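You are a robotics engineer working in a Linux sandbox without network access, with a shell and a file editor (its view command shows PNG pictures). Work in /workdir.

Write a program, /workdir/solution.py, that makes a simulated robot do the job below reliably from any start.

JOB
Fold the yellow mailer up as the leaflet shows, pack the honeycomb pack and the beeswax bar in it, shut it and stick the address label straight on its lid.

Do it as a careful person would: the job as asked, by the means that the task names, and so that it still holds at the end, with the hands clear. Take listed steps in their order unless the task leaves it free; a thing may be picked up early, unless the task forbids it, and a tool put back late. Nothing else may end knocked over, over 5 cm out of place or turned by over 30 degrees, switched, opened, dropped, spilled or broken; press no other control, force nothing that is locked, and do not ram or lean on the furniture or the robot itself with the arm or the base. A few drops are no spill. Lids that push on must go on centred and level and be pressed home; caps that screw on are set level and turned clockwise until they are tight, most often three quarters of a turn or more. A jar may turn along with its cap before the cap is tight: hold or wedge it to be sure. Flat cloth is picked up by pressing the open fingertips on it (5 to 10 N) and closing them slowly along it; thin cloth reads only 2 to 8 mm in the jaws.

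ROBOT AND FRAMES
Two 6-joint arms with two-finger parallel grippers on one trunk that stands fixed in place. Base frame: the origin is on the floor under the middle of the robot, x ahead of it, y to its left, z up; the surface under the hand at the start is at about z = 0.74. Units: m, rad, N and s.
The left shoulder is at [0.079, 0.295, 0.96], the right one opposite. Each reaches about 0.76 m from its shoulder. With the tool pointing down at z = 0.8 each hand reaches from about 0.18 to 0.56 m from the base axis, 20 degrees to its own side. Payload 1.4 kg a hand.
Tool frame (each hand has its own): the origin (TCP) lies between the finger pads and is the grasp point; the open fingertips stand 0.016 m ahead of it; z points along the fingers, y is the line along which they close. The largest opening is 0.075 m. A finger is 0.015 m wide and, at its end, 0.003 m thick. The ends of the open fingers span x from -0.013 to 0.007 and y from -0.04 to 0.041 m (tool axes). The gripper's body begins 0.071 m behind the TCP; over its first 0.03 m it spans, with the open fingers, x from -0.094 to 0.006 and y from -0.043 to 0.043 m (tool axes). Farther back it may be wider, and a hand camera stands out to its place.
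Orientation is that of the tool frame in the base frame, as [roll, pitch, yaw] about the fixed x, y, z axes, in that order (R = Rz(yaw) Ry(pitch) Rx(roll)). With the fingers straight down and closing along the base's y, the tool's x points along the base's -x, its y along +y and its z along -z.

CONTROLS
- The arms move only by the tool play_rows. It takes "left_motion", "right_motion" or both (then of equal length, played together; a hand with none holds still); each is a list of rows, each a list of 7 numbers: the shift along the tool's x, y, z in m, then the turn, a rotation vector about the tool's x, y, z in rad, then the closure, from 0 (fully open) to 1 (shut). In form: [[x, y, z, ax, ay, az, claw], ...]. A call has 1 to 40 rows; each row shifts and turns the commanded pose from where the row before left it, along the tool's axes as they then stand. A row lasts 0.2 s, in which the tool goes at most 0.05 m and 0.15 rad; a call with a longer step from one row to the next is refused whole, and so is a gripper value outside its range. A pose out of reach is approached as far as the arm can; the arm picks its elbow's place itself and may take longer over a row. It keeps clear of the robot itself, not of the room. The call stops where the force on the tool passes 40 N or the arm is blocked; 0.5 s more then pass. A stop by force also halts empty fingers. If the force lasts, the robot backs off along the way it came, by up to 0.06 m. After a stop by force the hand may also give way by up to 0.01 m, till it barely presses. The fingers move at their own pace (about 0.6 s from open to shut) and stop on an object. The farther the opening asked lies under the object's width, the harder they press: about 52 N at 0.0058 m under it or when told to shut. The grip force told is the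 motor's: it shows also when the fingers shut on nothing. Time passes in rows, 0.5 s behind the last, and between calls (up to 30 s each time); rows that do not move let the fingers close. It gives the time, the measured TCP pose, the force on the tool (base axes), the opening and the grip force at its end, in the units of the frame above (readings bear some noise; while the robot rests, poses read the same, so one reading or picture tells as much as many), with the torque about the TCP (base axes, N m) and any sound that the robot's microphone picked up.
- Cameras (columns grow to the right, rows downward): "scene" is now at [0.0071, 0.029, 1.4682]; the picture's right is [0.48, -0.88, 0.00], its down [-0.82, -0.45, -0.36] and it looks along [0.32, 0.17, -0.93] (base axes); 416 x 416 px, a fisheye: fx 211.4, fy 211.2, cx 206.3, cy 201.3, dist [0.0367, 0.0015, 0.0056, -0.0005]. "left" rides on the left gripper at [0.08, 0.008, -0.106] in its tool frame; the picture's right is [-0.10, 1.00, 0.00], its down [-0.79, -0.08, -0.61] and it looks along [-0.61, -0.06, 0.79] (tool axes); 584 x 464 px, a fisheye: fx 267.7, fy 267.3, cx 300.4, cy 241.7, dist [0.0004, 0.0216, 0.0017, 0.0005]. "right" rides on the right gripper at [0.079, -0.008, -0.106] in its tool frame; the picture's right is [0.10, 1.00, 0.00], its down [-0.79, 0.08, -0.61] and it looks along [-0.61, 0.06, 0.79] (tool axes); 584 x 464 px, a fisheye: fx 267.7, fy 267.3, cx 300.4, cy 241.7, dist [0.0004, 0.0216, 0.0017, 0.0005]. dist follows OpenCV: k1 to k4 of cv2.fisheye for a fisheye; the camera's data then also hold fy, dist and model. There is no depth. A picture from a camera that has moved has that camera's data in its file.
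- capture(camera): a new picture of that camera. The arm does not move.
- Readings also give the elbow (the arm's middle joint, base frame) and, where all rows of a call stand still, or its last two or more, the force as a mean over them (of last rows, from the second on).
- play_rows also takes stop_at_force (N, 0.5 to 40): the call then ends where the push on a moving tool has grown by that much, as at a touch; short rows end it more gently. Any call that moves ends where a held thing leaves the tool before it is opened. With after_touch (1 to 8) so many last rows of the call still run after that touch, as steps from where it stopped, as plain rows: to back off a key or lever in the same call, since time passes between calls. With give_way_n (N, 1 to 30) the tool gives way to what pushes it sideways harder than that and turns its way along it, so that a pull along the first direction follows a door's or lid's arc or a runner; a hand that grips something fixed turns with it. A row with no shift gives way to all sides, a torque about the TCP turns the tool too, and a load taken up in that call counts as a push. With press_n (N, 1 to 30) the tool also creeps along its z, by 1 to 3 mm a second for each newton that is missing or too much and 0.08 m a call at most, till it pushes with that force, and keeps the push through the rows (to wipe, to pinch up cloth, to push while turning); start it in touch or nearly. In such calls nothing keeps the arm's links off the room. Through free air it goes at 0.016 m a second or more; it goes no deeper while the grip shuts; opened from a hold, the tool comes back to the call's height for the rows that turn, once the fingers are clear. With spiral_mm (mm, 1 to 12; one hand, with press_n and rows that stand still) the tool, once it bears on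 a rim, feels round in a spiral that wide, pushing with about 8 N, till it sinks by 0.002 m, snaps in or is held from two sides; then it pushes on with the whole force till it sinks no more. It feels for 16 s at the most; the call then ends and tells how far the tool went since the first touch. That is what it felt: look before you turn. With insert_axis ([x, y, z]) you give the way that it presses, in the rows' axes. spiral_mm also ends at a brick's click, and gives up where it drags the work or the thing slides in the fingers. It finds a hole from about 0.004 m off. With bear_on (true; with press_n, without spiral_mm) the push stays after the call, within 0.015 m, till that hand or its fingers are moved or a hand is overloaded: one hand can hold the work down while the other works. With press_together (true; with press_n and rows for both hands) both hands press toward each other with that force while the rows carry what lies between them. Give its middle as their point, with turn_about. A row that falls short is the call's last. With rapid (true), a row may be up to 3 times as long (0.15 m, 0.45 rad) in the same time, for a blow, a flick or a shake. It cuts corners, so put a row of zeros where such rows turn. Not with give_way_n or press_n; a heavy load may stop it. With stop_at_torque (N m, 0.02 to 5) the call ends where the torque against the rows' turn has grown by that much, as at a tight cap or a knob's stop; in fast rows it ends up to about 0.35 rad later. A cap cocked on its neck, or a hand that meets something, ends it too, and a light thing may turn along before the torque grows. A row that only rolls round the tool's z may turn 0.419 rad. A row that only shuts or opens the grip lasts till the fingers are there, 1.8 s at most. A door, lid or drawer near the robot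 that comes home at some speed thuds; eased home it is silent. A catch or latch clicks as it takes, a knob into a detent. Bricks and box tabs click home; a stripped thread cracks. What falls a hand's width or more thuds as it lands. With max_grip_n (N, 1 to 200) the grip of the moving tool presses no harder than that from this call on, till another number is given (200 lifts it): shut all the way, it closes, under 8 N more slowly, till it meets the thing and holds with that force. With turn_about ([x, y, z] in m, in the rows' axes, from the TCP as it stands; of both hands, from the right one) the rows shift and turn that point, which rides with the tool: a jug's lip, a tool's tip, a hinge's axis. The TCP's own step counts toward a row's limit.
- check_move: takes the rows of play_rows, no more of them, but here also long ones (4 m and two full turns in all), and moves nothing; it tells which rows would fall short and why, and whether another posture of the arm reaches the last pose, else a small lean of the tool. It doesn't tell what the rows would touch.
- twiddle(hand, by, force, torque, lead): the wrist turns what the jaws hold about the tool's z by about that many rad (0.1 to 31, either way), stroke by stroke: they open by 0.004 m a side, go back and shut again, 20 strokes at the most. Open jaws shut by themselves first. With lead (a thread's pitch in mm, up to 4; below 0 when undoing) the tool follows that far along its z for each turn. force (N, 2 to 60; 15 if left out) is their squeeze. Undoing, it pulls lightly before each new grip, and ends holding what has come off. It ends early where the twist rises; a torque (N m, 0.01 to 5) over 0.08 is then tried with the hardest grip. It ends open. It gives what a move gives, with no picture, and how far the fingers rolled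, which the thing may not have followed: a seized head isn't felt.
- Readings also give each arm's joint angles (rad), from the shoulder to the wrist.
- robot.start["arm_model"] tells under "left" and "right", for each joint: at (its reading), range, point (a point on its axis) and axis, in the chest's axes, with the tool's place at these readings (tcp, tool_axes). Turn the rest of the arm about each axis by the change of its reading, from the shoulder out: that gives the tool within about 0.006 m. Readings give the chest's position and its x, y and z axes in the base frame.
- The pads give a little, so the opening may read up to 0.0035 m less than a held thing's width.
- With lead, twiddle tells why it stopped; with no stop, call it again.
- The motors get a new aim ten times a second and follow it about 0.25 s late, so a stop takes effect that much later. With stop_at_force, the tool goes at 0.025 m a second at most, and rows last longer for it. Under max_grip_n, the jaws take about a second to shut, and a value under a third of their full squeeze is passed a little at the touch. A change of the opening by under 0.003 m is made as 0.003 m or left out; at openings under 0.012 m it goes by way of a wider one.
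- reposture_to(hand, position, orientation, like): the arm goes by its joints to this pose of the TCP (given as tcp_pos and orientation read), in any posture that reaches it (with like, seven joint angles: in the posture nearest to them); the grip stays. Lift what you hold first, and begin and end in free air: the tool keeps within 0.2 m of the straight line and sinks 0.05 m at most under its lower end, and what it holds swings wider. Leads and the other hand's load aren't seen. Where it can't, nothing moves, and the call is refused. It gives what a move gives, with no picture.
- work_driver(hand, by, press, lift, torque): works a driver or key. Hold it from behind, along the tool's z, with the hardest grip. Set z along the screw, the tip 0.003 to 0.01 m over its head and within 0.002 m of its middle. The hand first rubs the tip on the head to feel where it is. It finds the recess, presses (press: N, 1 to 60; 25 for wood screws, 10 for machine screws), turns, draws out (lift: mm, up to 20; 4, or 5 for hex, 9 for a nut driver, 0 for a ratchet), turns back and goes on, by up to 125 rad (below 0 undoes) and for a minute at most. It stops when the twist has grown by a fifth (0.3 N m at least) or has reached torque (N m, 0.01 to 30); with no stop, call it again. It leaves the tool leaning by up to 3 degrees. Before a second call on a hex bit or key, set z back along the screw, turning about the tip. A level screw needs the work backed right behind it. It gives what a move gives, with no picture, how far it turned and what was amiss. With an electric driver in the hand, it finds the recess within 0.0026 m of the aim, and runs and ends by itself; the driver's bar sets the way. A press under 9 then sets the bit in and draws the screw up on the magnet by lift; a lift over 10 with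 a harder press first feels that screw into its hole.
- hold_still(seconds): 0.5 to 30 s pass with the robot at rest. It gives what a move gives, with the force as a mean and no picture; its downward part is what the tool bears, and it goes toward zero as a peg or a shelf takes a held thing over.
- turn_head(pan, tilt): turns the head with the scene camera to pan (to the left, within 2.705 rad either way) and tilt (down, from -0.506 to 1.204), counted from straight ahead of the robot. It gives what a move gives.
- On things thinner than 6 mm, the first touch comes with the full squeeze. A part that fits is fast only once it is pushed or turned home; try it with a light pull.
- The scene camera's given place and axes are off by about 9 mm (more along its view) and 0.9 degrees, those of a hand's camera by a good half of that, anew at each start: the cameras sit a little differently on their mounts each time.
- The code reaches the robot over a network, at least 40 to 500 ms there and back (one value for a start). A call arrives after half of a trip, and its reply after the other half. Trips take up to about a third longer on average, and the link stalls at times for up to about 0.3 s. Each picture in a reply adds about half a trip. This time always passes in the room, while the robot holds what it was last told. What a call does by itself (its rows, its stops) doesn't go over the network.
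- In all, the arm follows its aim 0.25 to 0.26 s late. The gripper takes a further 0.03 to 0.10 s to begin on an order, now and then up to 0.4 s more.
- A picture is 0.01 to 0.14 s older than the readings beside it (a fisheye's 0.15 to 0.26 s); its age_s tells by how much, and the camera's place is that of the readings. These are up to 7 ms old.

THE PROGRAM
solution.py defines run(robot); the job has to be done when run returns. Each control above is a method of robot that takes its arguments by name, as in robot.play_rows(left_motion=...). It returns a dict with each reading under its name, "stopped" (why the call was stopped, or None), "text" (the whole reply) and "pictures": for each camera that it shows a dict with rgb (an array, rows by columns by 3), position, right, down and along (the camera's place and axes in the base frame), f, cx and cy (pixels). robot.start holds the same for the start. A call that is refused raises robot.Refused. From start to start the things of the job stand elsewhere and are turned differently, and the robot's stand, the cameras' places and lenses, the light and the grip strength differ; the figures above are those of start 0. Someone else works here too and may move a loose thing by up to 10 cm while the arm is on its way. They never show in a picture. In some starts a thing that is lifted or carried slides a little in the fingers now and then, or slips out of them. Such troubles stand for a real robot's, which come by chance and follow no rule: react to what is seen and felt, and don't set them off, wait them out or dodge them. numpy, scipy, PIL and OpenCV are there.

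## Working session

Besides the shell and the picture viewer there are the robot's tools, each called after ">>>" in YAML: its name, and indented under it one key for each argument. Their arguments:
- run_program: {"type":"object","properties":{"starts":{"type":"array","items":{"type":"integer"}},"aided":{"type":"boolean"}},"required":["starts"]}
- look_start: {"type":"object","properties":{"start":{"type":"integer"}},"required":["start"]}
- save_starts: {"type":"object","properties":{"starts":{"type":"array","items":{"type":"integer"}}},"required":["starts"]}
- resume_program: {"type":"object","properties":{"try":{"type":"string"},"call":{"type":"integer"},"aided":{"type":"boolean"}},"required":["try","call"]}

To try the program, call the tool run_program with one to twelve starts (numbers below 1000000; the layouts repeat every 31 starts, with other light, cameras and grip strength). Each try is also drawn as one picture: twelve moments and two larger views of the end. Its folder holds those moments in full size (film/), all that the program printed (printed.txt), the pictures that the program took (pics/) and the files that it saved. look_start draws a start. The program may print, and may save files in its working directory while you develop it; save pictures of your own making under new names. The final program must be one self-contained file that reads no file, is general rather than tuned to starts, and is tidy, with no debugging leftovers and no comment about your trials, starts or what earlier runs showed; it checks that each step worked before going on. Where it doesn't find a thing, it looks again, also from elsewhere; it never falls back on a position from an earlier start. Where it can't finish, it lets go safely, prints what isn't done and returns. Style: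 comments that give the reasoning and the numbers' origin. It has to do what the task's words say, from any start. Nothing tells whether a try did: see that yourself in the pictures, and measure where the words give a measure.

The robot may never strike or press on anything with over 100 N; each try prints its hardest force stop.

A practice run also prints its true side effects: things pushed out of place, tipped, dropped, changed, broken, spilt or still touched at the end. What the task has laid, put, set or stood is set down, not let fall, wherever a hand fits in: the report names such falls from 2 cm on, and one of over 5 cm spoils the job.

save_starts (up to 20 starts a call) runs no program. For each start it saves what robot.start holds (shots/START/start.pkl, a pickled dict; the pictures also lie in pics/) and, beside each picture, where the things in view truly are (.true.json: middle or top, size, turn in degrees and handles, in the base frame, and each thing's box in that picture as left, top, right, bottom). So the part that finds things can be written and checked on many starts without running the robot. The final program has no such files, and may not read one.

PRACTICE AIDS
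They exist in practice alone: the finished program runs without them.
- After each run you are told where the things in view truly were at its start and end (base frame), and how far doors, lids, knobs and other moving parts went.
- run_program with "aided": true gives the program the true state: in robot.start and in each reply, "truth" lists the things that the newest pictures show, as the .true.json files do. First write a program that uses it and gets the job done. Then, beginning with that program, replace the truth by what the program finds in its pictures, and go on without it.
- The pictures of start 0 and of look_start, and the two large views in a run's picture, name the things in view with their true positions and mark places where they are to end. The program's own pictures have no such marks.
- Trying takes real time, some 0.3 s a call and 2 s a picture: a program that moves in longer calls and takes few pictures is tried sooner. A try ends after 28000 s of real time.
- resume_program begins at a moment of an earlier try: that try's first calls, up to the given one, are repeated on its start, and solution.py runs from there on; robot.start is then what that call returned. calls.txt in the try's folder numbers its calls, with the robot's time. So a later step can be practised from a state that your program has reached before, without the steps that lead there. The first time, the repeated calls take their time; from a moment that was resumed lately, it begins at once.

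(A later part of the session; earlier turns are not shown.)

```bash
cd /workdir/dev; cat p_core.py
```

```text
import time

import cv2
import numpy as np
from scipy.ndimage import map_coordinates
from scipy.optimize import least_squares
from scipy.spatial import ConvexHull, cKDTree
from scipy.spatial.transform import Rotation

HANDS = ("left", "right")
TABLE = 0.74
UP = np.array([0.0, 0.0, 1.0])


def unit(v):
    v = np.asarray(v, float)
    return v / np.linalg.norm(v)


def rot(v):
    """Rotation matrix of a rotation vector (Rodrigues)."""
    return cv2.Rodrigues(np.asarray(v, float))[0]


def rotvec(R):
    return Rotation.from_matrix(R).as_rotvec()


def rx(deg):
    return rot([np.radians(deg), 0, 0])


def ry(deg):
    return rot([0, np.radians(deg), 0])


def rz(deg):
    return rot([0, 0, np.radians(deg)])


def cross(a, b):
    return np.array([a[1] * b[2] - a[2] * b[1], a[2] * b[0] - a[0] * b[2], a[0] * b[1] - a[1] * b[0]])


DOWN = np.diag([-1.0, 1.0, -1.0])
TIP = np.array([0.0, 0.0, 0.016])
JOINTS = [0, 1, 3, 4, 5, 6]
STIFFNESS = np.array([250, 300, 250, 12, 12, 9.0])


def skin(corners, spacing):
    """Points all over the convex hull of some corners, about spacing apart."""
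    corners, points = np.array(corners, float), []
    for a, b, c in corners[ConvexHull(corners).simplices]:
        n = int(max(np.linalg.norm(b - a), np.linalg.norm(c - a), np.linalg.norm(c - b)) / spacing) + 1
        points += [a + (b - a) * i / n + (c - a) * j / n for i in range(n + 1) for j in range(n + 1 - i)]
    points = np.array(points)
    return points[np.unique(np.round(points / spacing), axis=0, return_index=True)[1]]


def block(xs, ys, zs):
    return np.array([[x, y, z] for x in xs for y in ys for z in zs], float)


def tube(a, b, radius, rings):
    u = unit(cross(b - a, [0.3, 0.5, 0.8]))
    v = cross(unit(b - a), u)
    turn = np.arange(10)[:, None] * np.pi / 5
    return (np.linspace(a, b, rings)[:, None] + radius * (np.cos(turn) * u + np.sin(turn) * v)).reshape(-1, 3)


# The hand's shape in tool axes. A finger is a triangular blade: straight on the camera's side, sloping by 45 degrees on
# the other, 3 mm thick at its end. Behind it come the gripper's body, its motor and the camera on a stalk.
BLADE = np.r_[skin(np.r_[block((6, -6), (0, 3), (16,)), block((6,), (0, 22), (-55,)), block((-60,), (0, 24), (-35, -55))], 6),
              skin(np.r_[block((6,), (0, 22), (-55, -71)), block((-60,), (0, 24), (-35,)), block((-100,), (0, 28), (-45, -71))], 10)] / 1000
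PALM = np.r_[skin(block((-94, 6), (-43, 43), (-101, -71)), 12), tube(np.array([-44, 0, -101]), np.array([-44, 0, -200]), 33, 7),
             tube(np.array([-10, 0, -100]), np.array([80, 0, -122]), 12, 8), skin(block((68, 98), (-22, 22), (-136, -104)), 10)] / 1000


class Arm:
    """One arm's kinematics, as read and as it truly stands."""

    def __init__(self, name, start):
        m = start["arm_model"][name]
        self.name = name
        chest = np.array(start["chest position"])
        self.at = np.array(m["at"])[JOINTS]
        self.range = np.array(m["range"])[JOINTS]
        self.point = np.array(m["point"])[JOINTS] + chest
        self.axis = np.array([unit(m["axis"][j]) for j in JOINTS])
        self.tcp = np.array(m["tcp"]) + chest
        self.tool = Rotation.from_matrix(np.array(m["tool_axes"]).T).as_matrix()
        # errors: 6 joint offsets, foot turn and shift, camera mount turn and shift
        self.err = np.zeros(18)
        self.aim = None
        self.miss = 0.0
        self.read(start)
        self.sync()
        self.q_home = self.q

    def read(self, reply):
        n = self.name
        self.q = np.array(reply[n + "_joint angles"])[JOINTS]
        self.p = np.array(reply[n + "_tcp_pos"])
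        self.R = Rotation.from_euler("xyz", reply[n + "_orientation"]).as_matrix()
        self.force = np.array(reply.get(n + "_mean force", reply[n + "_wrist_force"]))
        self.width = reply[n + "_grip_width"]

    def sync(self):
        self.cmd = (self.p, self.R)
        self.aim = Aim(*self.pose(), self.aim.claw if self.aim else 0.0)
        self.q_goal = self.q

    def chain(self, q):
        R, t = np.eye(3), np.zeros(3)
        axes, points = [], []
        for j in range(6):
            a, p = R @ self.axis[j], R @ self.point[j] + t
            axes.append(a)
            points.append(p)
            Q = rot(a * (q[j] - self.at[j]))
            R, t = Q @ R, Q @ (t - p) + p
        return R @ self.tcp + t, R @ self.tool, np.array(axes), np.array(points)

    def true_chain(self, q, err=None):
        err = self.err if err is None else err
        p, R, axes, points = self.chain(q + err[:6])
        F, foot = rot(err[6:9]), self.point[0]
        return F @ (p - foot) + foot + err[9:12], F @ R, axes @ F.T, (points - foot) @ F.T + foot + err[9:12]

    def exact_q(self):
        """Joint angles refined by the pose reading, which has more digits."""
        p, R, axes, points = self.chain(self.q)
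        J = np.vstack([np.cross(axes, p - points).T, axes.T * 0.1])
        e = np.r_[self.p - p, rotvec(self.R @ R.T) * 0.1]
        return self.q + np.linalg.solve(J.T @ J + 1e-4 * np.eye(6), J.T @ e)

    def pose(self):
        """True place of the shut fingertips and the tool's axes."""
        p, R = self.true_chain(self.exact_q())[:2]
        return p + R @ TIP, R

    def solve(self, tip, R, q):
        """Joint angles for a true pose, and how far they miss it."""
        p = tip - R @ TIP
        for _ in range(40):
            pq, Rq, axes, points = self.true_chain(q)
            e = np.r_[p - pq, rotvec(R @ Rq.T) * 0.2]
            miss = np.linalg.norm(e)
            if miss < 2e-5:
                break
            J = np.vstack([np.cross(axes, pq - points).T, axes.T * 0.2])
            step = np.linalg.solve(J.T @ J + 1e-5 * np.eye(6), J.T @ e)
            step *= min(1.0, 0.4 / np.abs(step).max())
            new = np.clip(q + step, self.range[:, 0] + 0.01, self.range[:, 1] - 0.01)
            if np.abs(new - q).max() < 1e-5:
                break
            q = new
        return q, miss

    def posture(self, aim):
        """The joint angles for an aim; None unless there is room to spare at the joints and the elbow is not yet straight."""
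        # the fourth joint lies about 0.25 m behind the fingertips, which rules most poses out at once
        if np.linalg.norm(aim.tip() + aim.R @ [-0.044, 0, -0.256] - self.point[1]) > 0.55:
            return None
        q, miss = self.solve(aim.tip(), aim.R, self.q_home)
        points = self.chain(q)[3]
        spare = np.minimum(q - self.range[:, 0], self.range[:, 1] - q).min()
        return q if miss < 1e-3 and spare > 0.08 and np.linalg.norm(points[3] - points[1]) < 0.497 else None

    def aim_at(self, q, claw):
        p, R = self.true_chain(q)[:2]
        return Aim(p + R @ TIP, R, claw)

    def shape(self, q, claw):
        """Points on the hand, the wrist and the forearm."""
        p, R, axes, at = self.true_chain(q)
        finger = BLADE + [0, 0.0375 * (1 - claw), 0]
        return np.r_[np.r_[finger, finger * [1, -1, 1], PALM] @ R.T + p, tube(at[3] - 0.038 * axes[3], at[3] + 0.038 * axes[3], 0.033, 5),
                     tube(at[4] - 0.07 * axes[4], at[4] + 0.02 * axes[4], 0.03, 6), tube(at[3], at[2] + 0.04 * UP, 0.03, 14)]

    def sweep(self, aims):
        return np.vstack([self.shape(self.solve(aim.tip(), aim.R, self.q_home)[0], aim.claw) for aim in aims])

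    def row(self, aim):
        """The row that takes the commanded pose to an aim."""
        self.q_goal, miss = self.solve(aim.tip(), aim.R, self.q_goal)
        self.miss = max(self.miss, miss)
        axes, points = self.true_chain(self.q_goal)[2:]
        p, R = self.chain(self.q_goal + np.cross(axes, aim.p - points) @ aim.push / STIFFNESS)[:2]
        p0, R0 = self.cmd
        shift, turn = R0.T @ (p - p0), rotvec(R0.T @ R)
        # a row that would be too long is cut to the limit; the next one makes up for it
        part = 1 / max(1, np.linalg.norm(shift) / 0.0495, np.linalg.norm(turn) / 0.149)
        self.cmd, self.aim = (p0 + R0 @ shift * part, R0 @ rot(turn * part)), aim
        return [float(v) for v in np.r_[shift * part, turn * part, aim.claw]]

    def where(self):
        """True place of the tool point that the last aim was about."""
        tip, R = self.pose()
        return tip + R @ (self.aim.at - TIP)


class Aim:
    """Where a point of the tool (at) is to be, the tool's axes, the closure and the force it is to exert."""

    def __init__(self, p, R, claw, at=TIP, push=(0, 0, 0)):
        self.p, self.R, self.claw = np.asarray(p, float), R, float(claw)
        self.at, self.push = np.asarray(at, float), np.asarray(push, float)

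    def tip(self):
        return self.p + self.R @ (TIP - self.at)

    def but(self, shift=0.0, **changes):
        values = dict(p=self.p + shift, R=self.R, claw=self.claw, at=self.at, push=self.push)
        return Aim(**{**values, **changes})

    def turned(self, point, Q):
        return self.but(p=point + Q @ (self.p - point), R=Q @ self.R)

    def toward(self, other, t):
        p = self.p + self.R @ (other.at - self.at)
        R = self.R @ rot(rotvec(self.R.T @ other.R) * t)
        return Aim(p + (other.p - p) * t, R, other.claw, other.at, self.push + (other.push - self.push) * t)


class Rig:
    def __init__(self, robot):
        self.robot = robot
        self.reply = robot.start
        self.arms = {h: Arm(h, robot.start) for h in HANDS}

    def note(self, reply):
        self.reply = reply
        for arm in self.arms.values():
            arm.read(reply)
        return reply

    def anchor(self, hand):
        """Rows are relative; an absolute order to stay put tells what the commanded pose is."""
        arm = self.arms[hand]
        p, R = arm.p, arm.R
        try:
            self.note(self.robot.reposture_to(hand=hand, position=p.tolist(), like=list(self.reply[hand + "_joint angles"]),
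                                              orientation=Rotation.from_matrix(R).as_euler("xyz").tolist()))
        except self.robot.Refused:
            pass
        arm.sync()
        arm.cmd = (p, R)

    def move(self, paths, step=0.035, turn=0.12, rest=0, **options):
        """paths: {hand: [Aim, ...]}, equally long; straight lines between."""
        arms = [self.arms[h] for h in paths]
        rows = {h: [] for h in paths}
        for goals in zip(*paths.values()):
            starts = [a.aim for a in arms]
            n = 1
            for s, g in zip(starts, goals):
                n = max(n, np.linalg.norm(g.tip() - s.tip()) / step, np.linalg.norm(rotvec(s.R.T @ g.R)) / turn,
                        np.linalg.norm(g.push - s.push) / 3)
            n = int(np.ceil(n - 1e-6))
            for a, s, g in zip(arms, starts, goals):
                rows[a.name] += [a.row(s.toward(g, (i + 1) / n)) for i in range(n)]
        for a in arms:
            if a.miss > 0.002:
                print("out of reach", a.name, np.round(a.aim.p * 1000), round(a.miss, 4), np.degrees(a.q_goal))
            a.miss = 0.0
            rows[a.name] += [[0.0] * 6 + [a.aim.claw]] * rest
        for i in range(0, len(rows[arms[0].name]), 40):
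            reply = self.note(self.robot.play_rows(**{h + "_motion": r[i:i + 40] for h, r in rows.items()}, **options))
            if reply["stopped"] or "out of reach" in reply["text"]:
                print("stopped:", reply["stopped"], [l for l in reply["text"].split("\n") if "out of reach" in l])
                for a in arms:
                    self.anchor(a.name)
                return False
        return True

    def go(self, hand, *path, **options):
        return self.move({hand: path}, **options)

    def wait(self, seconds):
        self.note(self.robot.hold_still(seconds=seconds))


def tool(jaws, camera, lean=0.0, pitch=0.0):
    """Tool axes: fingers down, closing along jaws, the camera on the given side; the tips are then swung
    away from the camera by pitch and toward jaws by lean (degrees)."""
    x = cross(UP, jaws)
    x = unit(x) * np.sign(x @ camera)
    R = np.c_[x, cross(-UP, x), -UP]
    return rot(cross(-UP, unit(jaws)) * np.radians(lean)) @ rot(cross(UP, x) * np.radians(pitch)) @ R


def fingertip(R, toward, opening):
    """The tool point at the gripping face's end, on the finger that lies toward this direction. It is the corner
    on the camera's side, which is lowest when the tips swing away from the camera."""
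    return TIP + [0.006, np.sign(R[:, 1] @ toward) * opening / 2000, 0]


def claw(opening):
    """The closure for an opening in mm."""
    return 1 - opening / 75
```

```bash
cd /workdir/dev; cat p_box.py; cat p_ops.py
```

```text
# The blank as it lies flat, in mm: x to its right, y toward the lid, origin in the middle of the floor.
# Each panel: its parent, a point of its crease, the way it points from there, and its outline.
CARD = 2.6
PANELS = {
    "floor": (None, (0, 0), (0, 1), [(-98, -59), (98, -59), (98, 59), (-98, 59)]),
    "front": ("floor", (0, -59), (0, -1), [(-94.7, -59), (-94.7, -116.5), (94.7, -116.5), (94.7, -59)]),
    "back": ("floor", (0, 59), (0, 1), [(94.7, 59), (94.7, 117), (-94.7, 117), (-94.7, 59)]),
    "lid": ("back", (0, 117), (0, 1), [(87, 117), (87, 231.7), (-87, 231.7), (-87, 117)]),
    "tuck": ("lid", (0, 231.7), (0, 1), [(82.5, 231.7), (82.5, 262), (80, 274), (74, 281), (64, 284), (-64, 284),
                                         (-74, 281), (-80, 274), (-82.5, 262), (-82.5, 231.7)]),
}
SIDE_PANELS = {
    "front ear": ("front", (94.7, -88), [(94.7, -114.8), (123, -113.2), (148.5, -100), (148.5, -62), (94.7, -62)]),
    "back ear": ("back", (94.7, 88), [(94.7, 62), (148.5, 62), (148.5, 100), (123, 113.2), (94.7, 114.8)]),
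    "wing": ("lid", (87, 188), [(87, 119.5), (100, 123.5), (110, 131), (122, 146), (135.5, 168), (135.5, 209), (87, 225.5)]),
    "outer": ("floor", (98, 0), [(98, -60.5), (156, -60.5), (156, 60.5), (98, 60.5)]),
    "top": ("outer", (156, 0), [(156, -56.5), (163, -56.3), (163, 56.3), (156, 56.5)]),
    "inner": ("top", (163, 0), [(163, -56.3), (218, -53.5), (218, 53.5), (163, 56.3)]),
}
SIGN = {"left": -1, "right": 1}
for _side, _s in SIGN.items():
    for _name, (_parent, _at, _outline) in SIDE_PANELS.items():
        PANELS[f"{_side} {_name}"] = (f"{_side} {_parent}" if _parent in SIDE_PANELS else _parent, (_s * _at[0], _at[1]), (_s, 0),
                                      [(_s * x, y) for x, y in _outline[::_s]])
FACES = {name: skin([(x, y, z) for x, y in panel[3] for z in (-0.1, 0.1)], 5) for name, panel in PANELS.items()}


class Box:
    """Where the mailer is and how far each crease is folded (degrees)."""

    def __init__(self, x, y, yaw, angles=None):
        self.x, self.y, self.yaw = x, y, yaw
        self.angles = dict.fromkeys(PANELS, 0.0) if angles is None else dict(angles)

    @property
    def R(self):
        return rz(self.yaw)

    def p(self, x, y, z):
        """A place given in the mailer's axes (mm over the table), in the base frame."""
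        return np.array([self.x, self.y, TABLE]) + self.R @ np.array([x, y, z], float) / 1000

    def local(self, p):
        return self.R.T @ (p - [self.x, self.y, TABLE]) * 1000

    def frames(self, angles=None):
        """For each panel the turn and shift that take the flat card's middle plane to the mailer's axes."""
        angles = {**self.angles, **(angles or {})}
        frames = {"floor": (np.eye(3), np.array([0, 0, CARD / 2]))}
        for name, (parent, at, out, _) in PANELS.items():
            if parent:
                R, t = frames[parent]
                Q, at = rot(np.array([out[1], -out[0], 0]) * np.radians(angles[name])), np.array([*at, 0])
                frames[name] = (R @ Q, t + R @ (at - Q @ at))
        return frames

    def on(self, name, point, angles=None):
        """A point of a panel (as given on the flat blank) and the panel's axes, in the base frame."""
        R, t = self.frames(angles)[name]
        return self.p(*(R @ np.array(point, float) + t)), self.R @ R

    def standing(self, angles=None, but=()):
        """Points on all the card that stands clear of the table."""
        points = np.vstack([FACES[name] @ R.T + t for name, (R, t) in self.frames(angles).items() if name not in but])
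        return points[points[:, 2] > 12] @ self.R.T / 1000 + self.p(0, 0, 0)

    def spots(self):
        """Places (mailer's axes) where a fingertip can press: on card that lies flat, away from edges and from what stands."""
        frames = self.frames()
        flat = [np.array(panel[3], np.float32) for name, panel in PANELS.items() if frames[name][0][2, 2] > 0.99]
        spots = np.array([(x, y, CARD) for x in range(-210, 211, 15) for y in range(-105, 280, 15)
                          if any(cv2.pointPolygonTest(outline, (x, y), True) > 11 for outline in flat)])
        standing = self.standing()
        if len(standing):
            tree = cKDTree((standing - self.p(0, 0, 0)) @ self.R[:, :2] * 1000)
            spots = spots[tree.query(spots[:, :2])[0] > 70]
        return spots


OTHER = {"left": "right", "right": "left"}
SETTLE = 7.0
SLIDING = 0.5
X, Y = np.array([1.0, 0, 0]), np.array([0, 1.0, 0])
PLATFORM = skin(block((0.1, 0.14), (-0.4, 0.4), (0.85, 0.9)), 0.015)


def gap(points, tree):
    return min(tree.query(points, distance_upper_bound=0.04)[0].min(), 0.04)


class Room:
    """How much room a hand has, as a part of what it needs: 25 mm to the robot, 10 mm to card and things, 15 mm over the table."""

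    def __init__(self, arm, hard, soft):
        self.arm = arm
        self.hard, self.soft = cKDTree(np.vstack([PLATFORM] + hard)), cKDTree(np.vstack([PLATFORM] + soft))

    def at(self, q, claw, tips=True):
        points = self.arm.shape(q, claw)
        low = points[:, 2] if tips else points[np.linalg.norm(points - self.arm.aim_at(q, claw).p, axis=1) > 0.06, 2]
        return min(gap(points, self.hard) / 0.025, gap(points, self.soft) / 0.01, (low.min() - TABLE) / 0.015)

    def best(self, choices, aims=lambda choice: choice):
        """The first of the choices whose aims are all in reach and have room, else the one that has most."""
        best = (-np.inf, None)
        for choice in choices:
            room = 1.0
            for aim in aims(choice):
                q = self.arm.posture(aim)
                room = min(room, -9 if q is None else self.at(q, aim.claw, False))
                if room <= best[0]:
                    break
            if room > best[0]:
                best = (room, choice)
            if room >= 1:
                break
        self.left = best[0]
        if best[0] < 0.8: print("tight", self.arm.name, Dev.job.tag, round(best[0], 2))
        return best[1]


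class Job:
    def __init__(self, robot):
        self.rig = Rig(robot)
        self.arms = self.rig.arms
        self.box = None
        self.tag = ""
        self.edge = 0.25
        self.things = {}

    def room(self, hand, folds=(None,), beside=None, but=()):
        """The room left by the card in some states (but for the panels worked on) and by the other hand at some aims."""
        other = self.arms[OTHER[hand]]
        beside = [other.aim] if beside is None else beside
        return Room(self.arms[hand], [other.sweep(beside)] if beside else [],
                    [self.box.standing(angles, but) for angles in folds] + list(self.things.values()))

    def travel(self, hand, goal):
        """Go through free air. Lines between postures stay in reach; detours lead over the top or round by the shoulder."""
        arm, room = self.arms[hand], self.room(hand)
        start = arm.aim
        near = lambda aim, q=arm.q_home: arm.solve(aim.tip(), aim.R, q)[0]
        first, last = arm.q_goal, near(goal)
        ends = min(1, room.at(first, start.claw) * 0.9, room.at(last, goal.claw) * 0.9)
        lifts = [(0, 0, 0), (0, 0, 0.06), (0, 0, 0.13), (-0.05, -SIGN[hand] * 0.06, 0.08), (0, -SIGN[hand] * 0.12, 0.1), (0, 0, 0.22)]
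        outs, ins = [near(start.but(np.array(d)), first) for d in lifts], [near(goal.but(np.array(d)), last) for d in lifts]
        middles = [[], [near(self.ready(hand))], [near(self.ready(hand).but(UP * 0.1))]]
        routes = [[first, a] + m + [b, last] for a in outs for b in ins for m in middles]
        known = {}

        def leg(a, b):
            if (id(a), id(b)) not in known:
                n = int(np.abs(b - a).max() / 0.05) + 2
                known[id(a), id(b)] = min(room.at(q, start.claw if a is first else goal.claw) for q in np.linspace(a, b, n))
            return known[id(a), id(b)]

        best = (-np.inf, None)
        for route in sorted(routes, key=lambda r: np.linalg.norm(np.diff(r, axis=0), axis=1).sum()):
            least = np.inf
            for a, b in zip(route, route[1:]):
                least = min(least, leg(a, b))
                if least <= best[0]:
                    break
            else:
                best = (least, route)
                if least >= ends:
                    break
        if best[0] < ends: print("tight travel", hand, self.tag, round(best[0], 2), round(ends, 2))
        path = []
        for a, b in zip(best[1], best[1][1:]):
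            p, q = arm.aim_at(a, 0), arm.aim_at(b, 0)
            n = int(np.ceil(max(np.linalg.norm(q.p - p.p) / 0.04, np.linalg.norm(rotvec(p.R.T @ q.R)) / 0.125, np.abs(b - a).max() / 0.15) - 0.02))
            path += [arm.aim_at(q, start.claw if a is first else goal.claw) for q in np.linspace(a, b, n + 1)[1:]]
        self.rig.go(hand, *path, goal, step=0.049, turn=0.148)

    def ready(self, hand):
        return Aim([0.33, -SIGN[hand] * 0.33, TABLE + 0.16], DOWN, 0)

    def park(self, *hands):
        """Back out of the work along the fingers, then go aside."""
        for hand in hands or HANDS:
            aim = self.arms[hand].aim
            if aim.push.any():
                aim = aim.but(push=np.zeros(3))
                self.rig.go(hand, aim, aim.but(-aim.R[:, 2] * 0.01 + UP * 0.015))
            self.travel(hand, self.ready(hand).but(claw=aim.claw))

    def against(self, hand, *path, **options):
        """Push along the table while the hand that holds the card pushes back as hard, so that the card stays put."""
        other = self.arms[OTHER[hand]].aim
        back = [other.but(push=np.r_[-aim.push[:2], other.push[2]]) for aim in path]
        self.rig.move({hand: path, OTHER[hand]: back}, **options)

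    def hold(self, hand, spots, work, folds):
        aim = self.over_spot(hand, spots, work, folds)
        if aim is not self.arms[hand].aim:
            self.rig.go(hand, aim, aim.but(push=-UP * 18), step=0.008, rest=1)
            self.show("hold", hand)

    def over_spot(self, hand, spots, work, folds, height=0.02):
        """Get ready to pin the card to the table at one of some spots, leaning so as to leave room for the other hand's
        aims (work) and for the card on its way (folds)."""
        arm, room = self.arms[hand], self.room(hand, [None] + folds, work)
        poses = []
        for i, spot in enumerate(spots):
            for yaw in range(-120, 121, 20):
                for pitch in (0, 15, 30, 42):
                    for lean in (0, -15, 15, -30, 30, -42, 42):
                        R = tool(rz(yaw) @ Y, rz(yaw) @ -X, lean, pitch)
                        tilt = np.degrees(np.arccos(-R[2, 2]))
                        if tilt < 51:
                            poses.append((tilt + 8 * i, Aim(self.box.p(*spot, CARD), R, 1, TIP + [0.006, -0.003 * np.sign(R[2, 1]), 0])))
        pressing = arm.aim.push[2] < 0
        aim = room.best([arm.aim] * int(pressing) + [aim for _, aim in sorted(poses, key=lambda pose: pose[0])], lambda aim: [aim, aim.but(UP * height)])
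        if aim is arm.aim:
            return aim
        if pressing:
            self.rig.go(hand, arm.aim.but(push=np.zeros(3)), arm.aim.but(UP * 0.02, push=np.zeros(3)))
        print("hold", round(room.left, 2), self.box.local(aim.p), aim.R[:, 2], aim.R[:, 0])
        self.travel(hand, aim.but(UP * height))
        return aim

    def swing(self, hand, name, hinge, camera, least, marks):
        """Aims for the outer finger of the half open hand along an arc about a crease that lies on the table."""
        hinge, out, camera = self.box.p(*hinge, CARD / 2), self.box.R @ [*PANELS[name][2], 0], self.box.R @ camera

        def arc(angle, radius, push=0.0, lean=10, opening=30, tilt=None):
            R = tool(-out, camera, lean, pitch if tilt is None else tilt)
            c, s = np.cos(np.radians(angle)), np.sin(np.radians(angle))
            along, normal = out * c + UP * s, out * s - UP * c
            return Aim(hinge + (along * radius + normal * CARD / 2) / 1000, R, claw(opening), fingertip(R, out, opening), -along * push)

        pitch = self.room(hand, beside=[], but=[name]).best(range(least, 51, 3), lambda t: [arc(*mark, tilt=t) for mark in marks])
        print("pitch", name, pitch)
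        return arc

    def crack(self, hand, name, hinge, length, top, push):
        """A flat panel leaves no gap for a finger. Its edge is lifted by friction, which sets the crease by a few degrees."""
        arc = self.swing(hand, name, hinge, -Y, 0, [(0, length + 9), (top, length)])
        arm, start = self.arms[hand], arc(0, length + 5)
        self.travel(hand, start.but(UP * 0.02))
        for _ in range(3):
            self.rig.go(hand, start.but(UP * 0.003), start.but(-UP * 0.002), step=0.005, rest=1)
            self.show("touch", hand)
            level = UP * (arm.where()[2] - start.p[2])
            self.against(hand, *[arc(0, length - 1, push).but(level - UP * 0.0005)] * 3,
                         *[arc(a, length - 1, push).but(level + UP * (0.001 + a / 12000)) for a in np.linspace(2, top, 14)])
            self.show("cracked", hand)
            slipped = (arm.where() - arm.aim.p) @ unit(arm.aim.push) > 0.014
            self.against(hand, arc(top, length + 7).but(level), arc(top / 2, length + 9).but(level))
            self.show("let", hand)
            if not slipped:
                break
        return level

    def over_fold(self, hand, name, arc, near, angle):
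        """Card keeps 0.6 of a fold that is held for some seconds, so a right angle takes a fold of about 155 degrees."""
        self.box.angles[name] = angle
        self.against(hand, arc(48, near - 1, 1, 20), *[arc(a, near, 0, np.clip(20 - (a - 60) / 5, 10, 20)) for a in np.linspace(60, angle, 9)], step=0.012)
        self.show("folded", hand)
        self.rig.wait(SETTLE)
        self.box.angles[name] = 0.6 * angle
        self.rig.go(hand, *[arc(a, near + 2) for a in np.linspace(angle - 10, 0.6 * angle - 20, 5)], step=0.02)
        self.show("free", hand)
        self.rig.go(hand, self.arms[hand].aim.but(UP * 0.03))

    def back_ear(self, side):
        s, name, length, near, angle = SIGN[side], side + " back ear", 53.8, 42, 157
        hinge, marks = (s * 94.7, 82), [(0, length + 7, 0, 20), (45, near, 0, 20), (90, near), (130, near), (angle, near)]
        arc = self.swing(side, name, hinge, -Y, 10, marks)
        self.hold(OTHER[side], [(-s * 55, 25), (-s * 70, 30)], [arc(*mark) for mark in marks], [{name: a} for a in np.linspace(0, angle, 16)])
        level = self.crack(side, name, hinge, length, 42, 7) + UP * 0.002
        self.rig.go(side, arc(0, length + 5, 0, 20).but(level), step=0.008, rest=1)
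        self.against(side, *[arc(a, length - 4 - a / 4, 3.5, 20).but(level) for a in range(0, 37, 6)], step=0.01)
        self.show("raised", side)
        self.over_fold(side, name, arc, near, angle)

    def on_ear(self, side, back, pitch, opening):
        """The hand astride a back ear that is folded in, with the back wall at some angle."""
        name = side + " back ear"
        p = self.box.on(name, (SIGN[side] * 130.7, 93, 0), {"back": back, name: 90})[0]
        return Aim(p, self.box.R @ tool(X, -Y, 0, pitch), claw(opening))

    def least_pitch(self, side):
        return self.room(side, beside=[], but=[side + " back ear"]).best(range(0, 31, 3), lambda t: [self.on_ear(side, 0, t, 30)])

    def pinch(self, hand, aim, depth=0.03):
        self.travel(hand, aim.but(-aim.R[:, 2] * depth))
        self.rig.go(hand, aim, step=0.015)
        self.rig.go(hand, aim.but(claw=1), rest=1)
        self.show("pinched", hand)

    def let_go(self, hand, depth=0.045):
        aim = self.arms[hand].aim.but(claw=claw(25), push=np.zeros(3))
        self.rig.go(hand, aim, rest=2)
        self.show("let go", hand)
        self.rig.go(hand, aim.but(-aim.R[:, 2] * depth), step=0.02)

    def front(self):
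        """The front wall's crease is too stiff for a lift by friction. The right hand tilts the whole blank by an ear,
        and lays the wall's edge on a finger of the left."""
        box, near, angle = self.box, 45.5, 152
        marks = [(0, 66, 0, 27, 75), (0, 42, 0, 30, 75), (45, near, 0, 20), (90, near), (130, near), (angle, near)]
        arc = self.swing("left", "front", (-35, -59), -X, 25, marks)
        ear = self.on_ear("right", 0, self.least_pitch("right"), 30)
        tilted = lambda by: ear.but(claw=1).turned(box.p(0, 284, 0), rot(box.R @ X * -by))
        before, under = [arc(*mark).but(UP * 0.003) for mark in marks[:2]]
        self.park("left")
        self.pinch("right", ear)
        self.travel("left", before.but(UP * 0.02))
        self.rig.go("left", before, step=0.01)
        self.rig.go("right", tilted(0.1), step=0.005, rest=1)
        self.show("tilted", "right")
        self.rig.go("left", under, step=0.008)
        self.show("under", "left")
        self.rig.go("right", tilted(0.05), step=0.003, rest=1)
        self.show("laid", "left", "right")
        self.let_go("right")
        spot = self.over_spot("right", [(20, 25), (40, 25), (60, 25)], [arc(*mark) for mark in marks], [{"front": a} for a in np.linspace(0, angle, 16)], 0.03)
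        spot, inward = spot.but(box.R @ Y * -0.003), box.R @ Y * 4
        self.rig.move({"left": [under, under.but(push=inward / 2), under.but(push=inward)],
                       "right": [spot.but(UP * 0.008), spot.but(push=-UP * 5 - inward / 2), spot.but(push=-UP * 22 - inward)]}, step=0.004, rest=1)
        self.show("pressed", "left", "right")
        self.against("left", *[arc(a, 42 - a / 12, 4, 30 - a / 4, 75 - a).but(UP * 0.003) for a in range(0, 37, 6)], step=0.01)
        self.show("raised", "left")
        self.over_fold("left", "front", arc, near, angle)

    def front_ear(self, side):
        box, s, name = self.box, SIGN[side], side + " front ear"

        def aim(angle, lift=0.0):
            t = np.clip((angle - 40) / 90, 0, 1)
            R = tool(-Y, s * X, 20 * t, 18)
            a, radius = np.radians(angle), 38 + 6 * t
            return Aim(box.p(s * (94.7 + radius * np.cos(a)), -59 + radius * np.sin(a), 30 - 12 * t + lift), box.R @ R, 1)

        last = 148
        self.hold(OTHER[side], [(-s * 55, 25), (-s * 70, 30)], [aim(a) for a in (-40, 40, 90, last)], [])
        self.travel(side, aim(-40))
        for angle in np.linspace(20, last, 4):
            self.rig.go(side, *[aim(a) for a in (angle - 30, angle - 15, angle)], step=0.01)
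            box.angles[name] = angle + 15
            self.show("ear", side)
        self.rig.wait(SETTLE)
        box.angles[name] = 93
        self.rig.go(side, *[aim(a) for a in range(120, 39, -20)], step=0.015)
        self.show("free", side)

    def raise_back(self):
        box = self.box
        least = max(self.least_pitch(side) for side in HANDS)
        steps = int(np.ceil(90 / (52 - least)))
        turn, side = 90 / steps, HANDS[steps % 2]
        first = max(least, 47 - turn)
        self.park()
        for back in np.arange(steps) * turn:
            self.pinch(side, self.on_ear(side, back, first, 30))
            if back:
                self.let_go(OTHER[side])
                self.park(OTHER[side])
            self.rig.go(side, *[self.on_ear(side, back + b, first + b, 0).but(push=-UP * 5) for b in np.linspace(0, turn, 9)], step=0.012)
            box.angles["back"] = back + turn
            self.show("up", side)
            side = OTHER[side]
        self.bear_down("right")

    def bear_down(self, hand):
        """A hand that pinches a side of the box presses it down, and twists so as to press the far side down too."""
        aim = self.arms[hand].aim
        self.rig.go(hand, aim.but(R=rot(self.box.R @ Y * -SIGN[hand] * 0.06) @ aim.R, push=-UP * 10), rest=1)
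        self.show("bear", hand)

    def astride(self, side, x, z, lean, opening):
        s = SIGN[side]
        R = self.box.R @ tool(-s * X, -Y, lean, 30)
        return Aim(self.box.p(s * x, -14, z), R, claw(opening), fingertip(R, self.box.R @ (-s * X), opening))

    def roll(self, side):
        box, s, arm = self.box, SIGN[side], self.arms[side]
        aim = lambda *at: self.astride(side, *at)
        self.crack(side, side + " inner", (s * 157, -20), 61, 64, 8)
        path = [(213, 7, 35, 0), (206, 22, 35, 0), (194, 35, 35, 0), (178, 47, 35, 0), (150, 68, 38, 0), (120, 82, 40, 15), (98, 84, 40, 35),
                (78, 78, 40, 50), (64, 62, 40, 52), (60, 48, 30, 46), (59, 34, 15, 42), (61, 24, 0, 39), (73, 15, 0, 27)]
        self.rig.go(side, aim(232, 34, 35, 0), aim(227, 7, 35, 0), step=0.012)
        self.show("beside", side)
        for part in (path[:4], path[4:8], path[8:]):
            self.rig.go(side, *[aim(*at) for at in part], step=0.008)
            self.show(str(part[-1][:2]), side)
        for z in (12, 9, 9):
            self.rig.go(side, aim(76, z + 1, 0, 26), aim(94.5, z, 0, 0), step=0.004, rest=3)
            self.show("shut", side)
            if arm.width < 0.0105:
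                break
        self.rig.go(side, aim(82, 12, 0, 25), rest=2)
        self.rig.go(side, aim(82, 75, 0, 25), aim(94.5, 72, 0, 0), rest=1)
        self.show("open", side)
        self.rig.go(side, aim(94.5, 61, 0, 0), aim(94.5, 61, 0, 0).but(push=-UP * 15), step=0.005, rest=2)
        self.show("pressed", side)
        self.rig.go(side, aim(94.5, 61, 0, 0), aim(94.5, 75, 0, 0))
        self.show("off", side)
        box.angles.update({f"{side} {name}": 90 for name in ("outer", "top", "inner")})

    def pinch_wall(self, side):
        self.pinch(side, Aim(self.box.p(SIGN[side] * 94.5, -14, 34), self.box.R @ tool(X, -Y, 0, 30), claw(35)), 0.045)

    def carry(self, hand, x, y, yaw):
        """Slide the box by the hand that pinches it."""
        old, new, aim = self.box, Box(x, y, yaw, self.box.angles), self.arms[hand].aim
        self.rig.go(hand, aim.but(p=new.p(*old.local(aim.p)), R=new.R @ old.R.T @ aim.R), step=0.012, turn=0.05, rest=1)
        self.box = new
        self.show("carried", hand)

    def drag(self, poses, force=8.0):
        """Slide the blank through some poses. One hand's fingertips cannot turn it, so both hands press, far apart."""
        box = self.box
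        poses = [Box(*pose, box.angles) for pose in [(box.x, box.y, box.yaw)] + poses]
        spots = box.spots()
        tracks = np.array([spots @ b.R.T / 1000 + b.p(0, 0, 0) for b in poses])
        fit = tracks[..., 0].min(0) > self.edge + 0.025
        cost = {}
        for hand, arm in self.arms.items():
            reach = np.linalg.norm((tracks - arm.point[0])[..., :2], axis=2)
            cost[hand] = np.where(fit & (reach.min(0) > 0.27), np.maximum(reach.max(0) - 0.46, 0) ** 2 * 8, 9)
        apart = (tracks[:, :, None, 1] - tracks[:, None, :, 1]).min(0)
        score = np.minimum(apart, 0.2) - 0.1 * apart - cost["left"][:, None] - cost["right"]
        chosen = dict(zip(HANDS, np.unravel_index(np.argmax(score), score.shape)))
        paths = {}
        for hand in HANDS:
            track = tracks[:, chosen[hand]]
            make = lambda pitch: [Aim(p, tool(SIGN[hand] * Y, -X, 15, pitch), 1, TIP + [0.006, -0.003 * SIGN[hand], 0]) for p in track]
            paths[hand] = self.room(hand, beside=[]).best(make(pitch) for pitch in range(0, 51, 3))
            self.travel(hand, paths[hand][0].but(UP * 0.02))
        self.rig.move({h: [p[0], p[0].but(push=-UP * force)] for h, p in paths.items()}, step=0.01)
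        self.show("press", *HANDS)
        # the table's friction is fed forward, or the soft arms would trail by a centimetre or two
        pull = lambda a, b: b.but(push=(-UP + SLIDING * (b.p - a.p) / max(np.linalg.norm(b.p - a.p), 0.001)) * force)
        self.rig.move({h: [pull(a, b) for a, b in zip(p, p[1:])] for h, p in paths.items()}, step=0.012, rest=1)
        self.box = poses[-1]
        self.show("dragged", *HANDS)
        self.rig.move({h: [p[-1].but(push=-UP * force), p[-1], p[-1].but(UP * 0.03)] for h, p in paths.items()})
```

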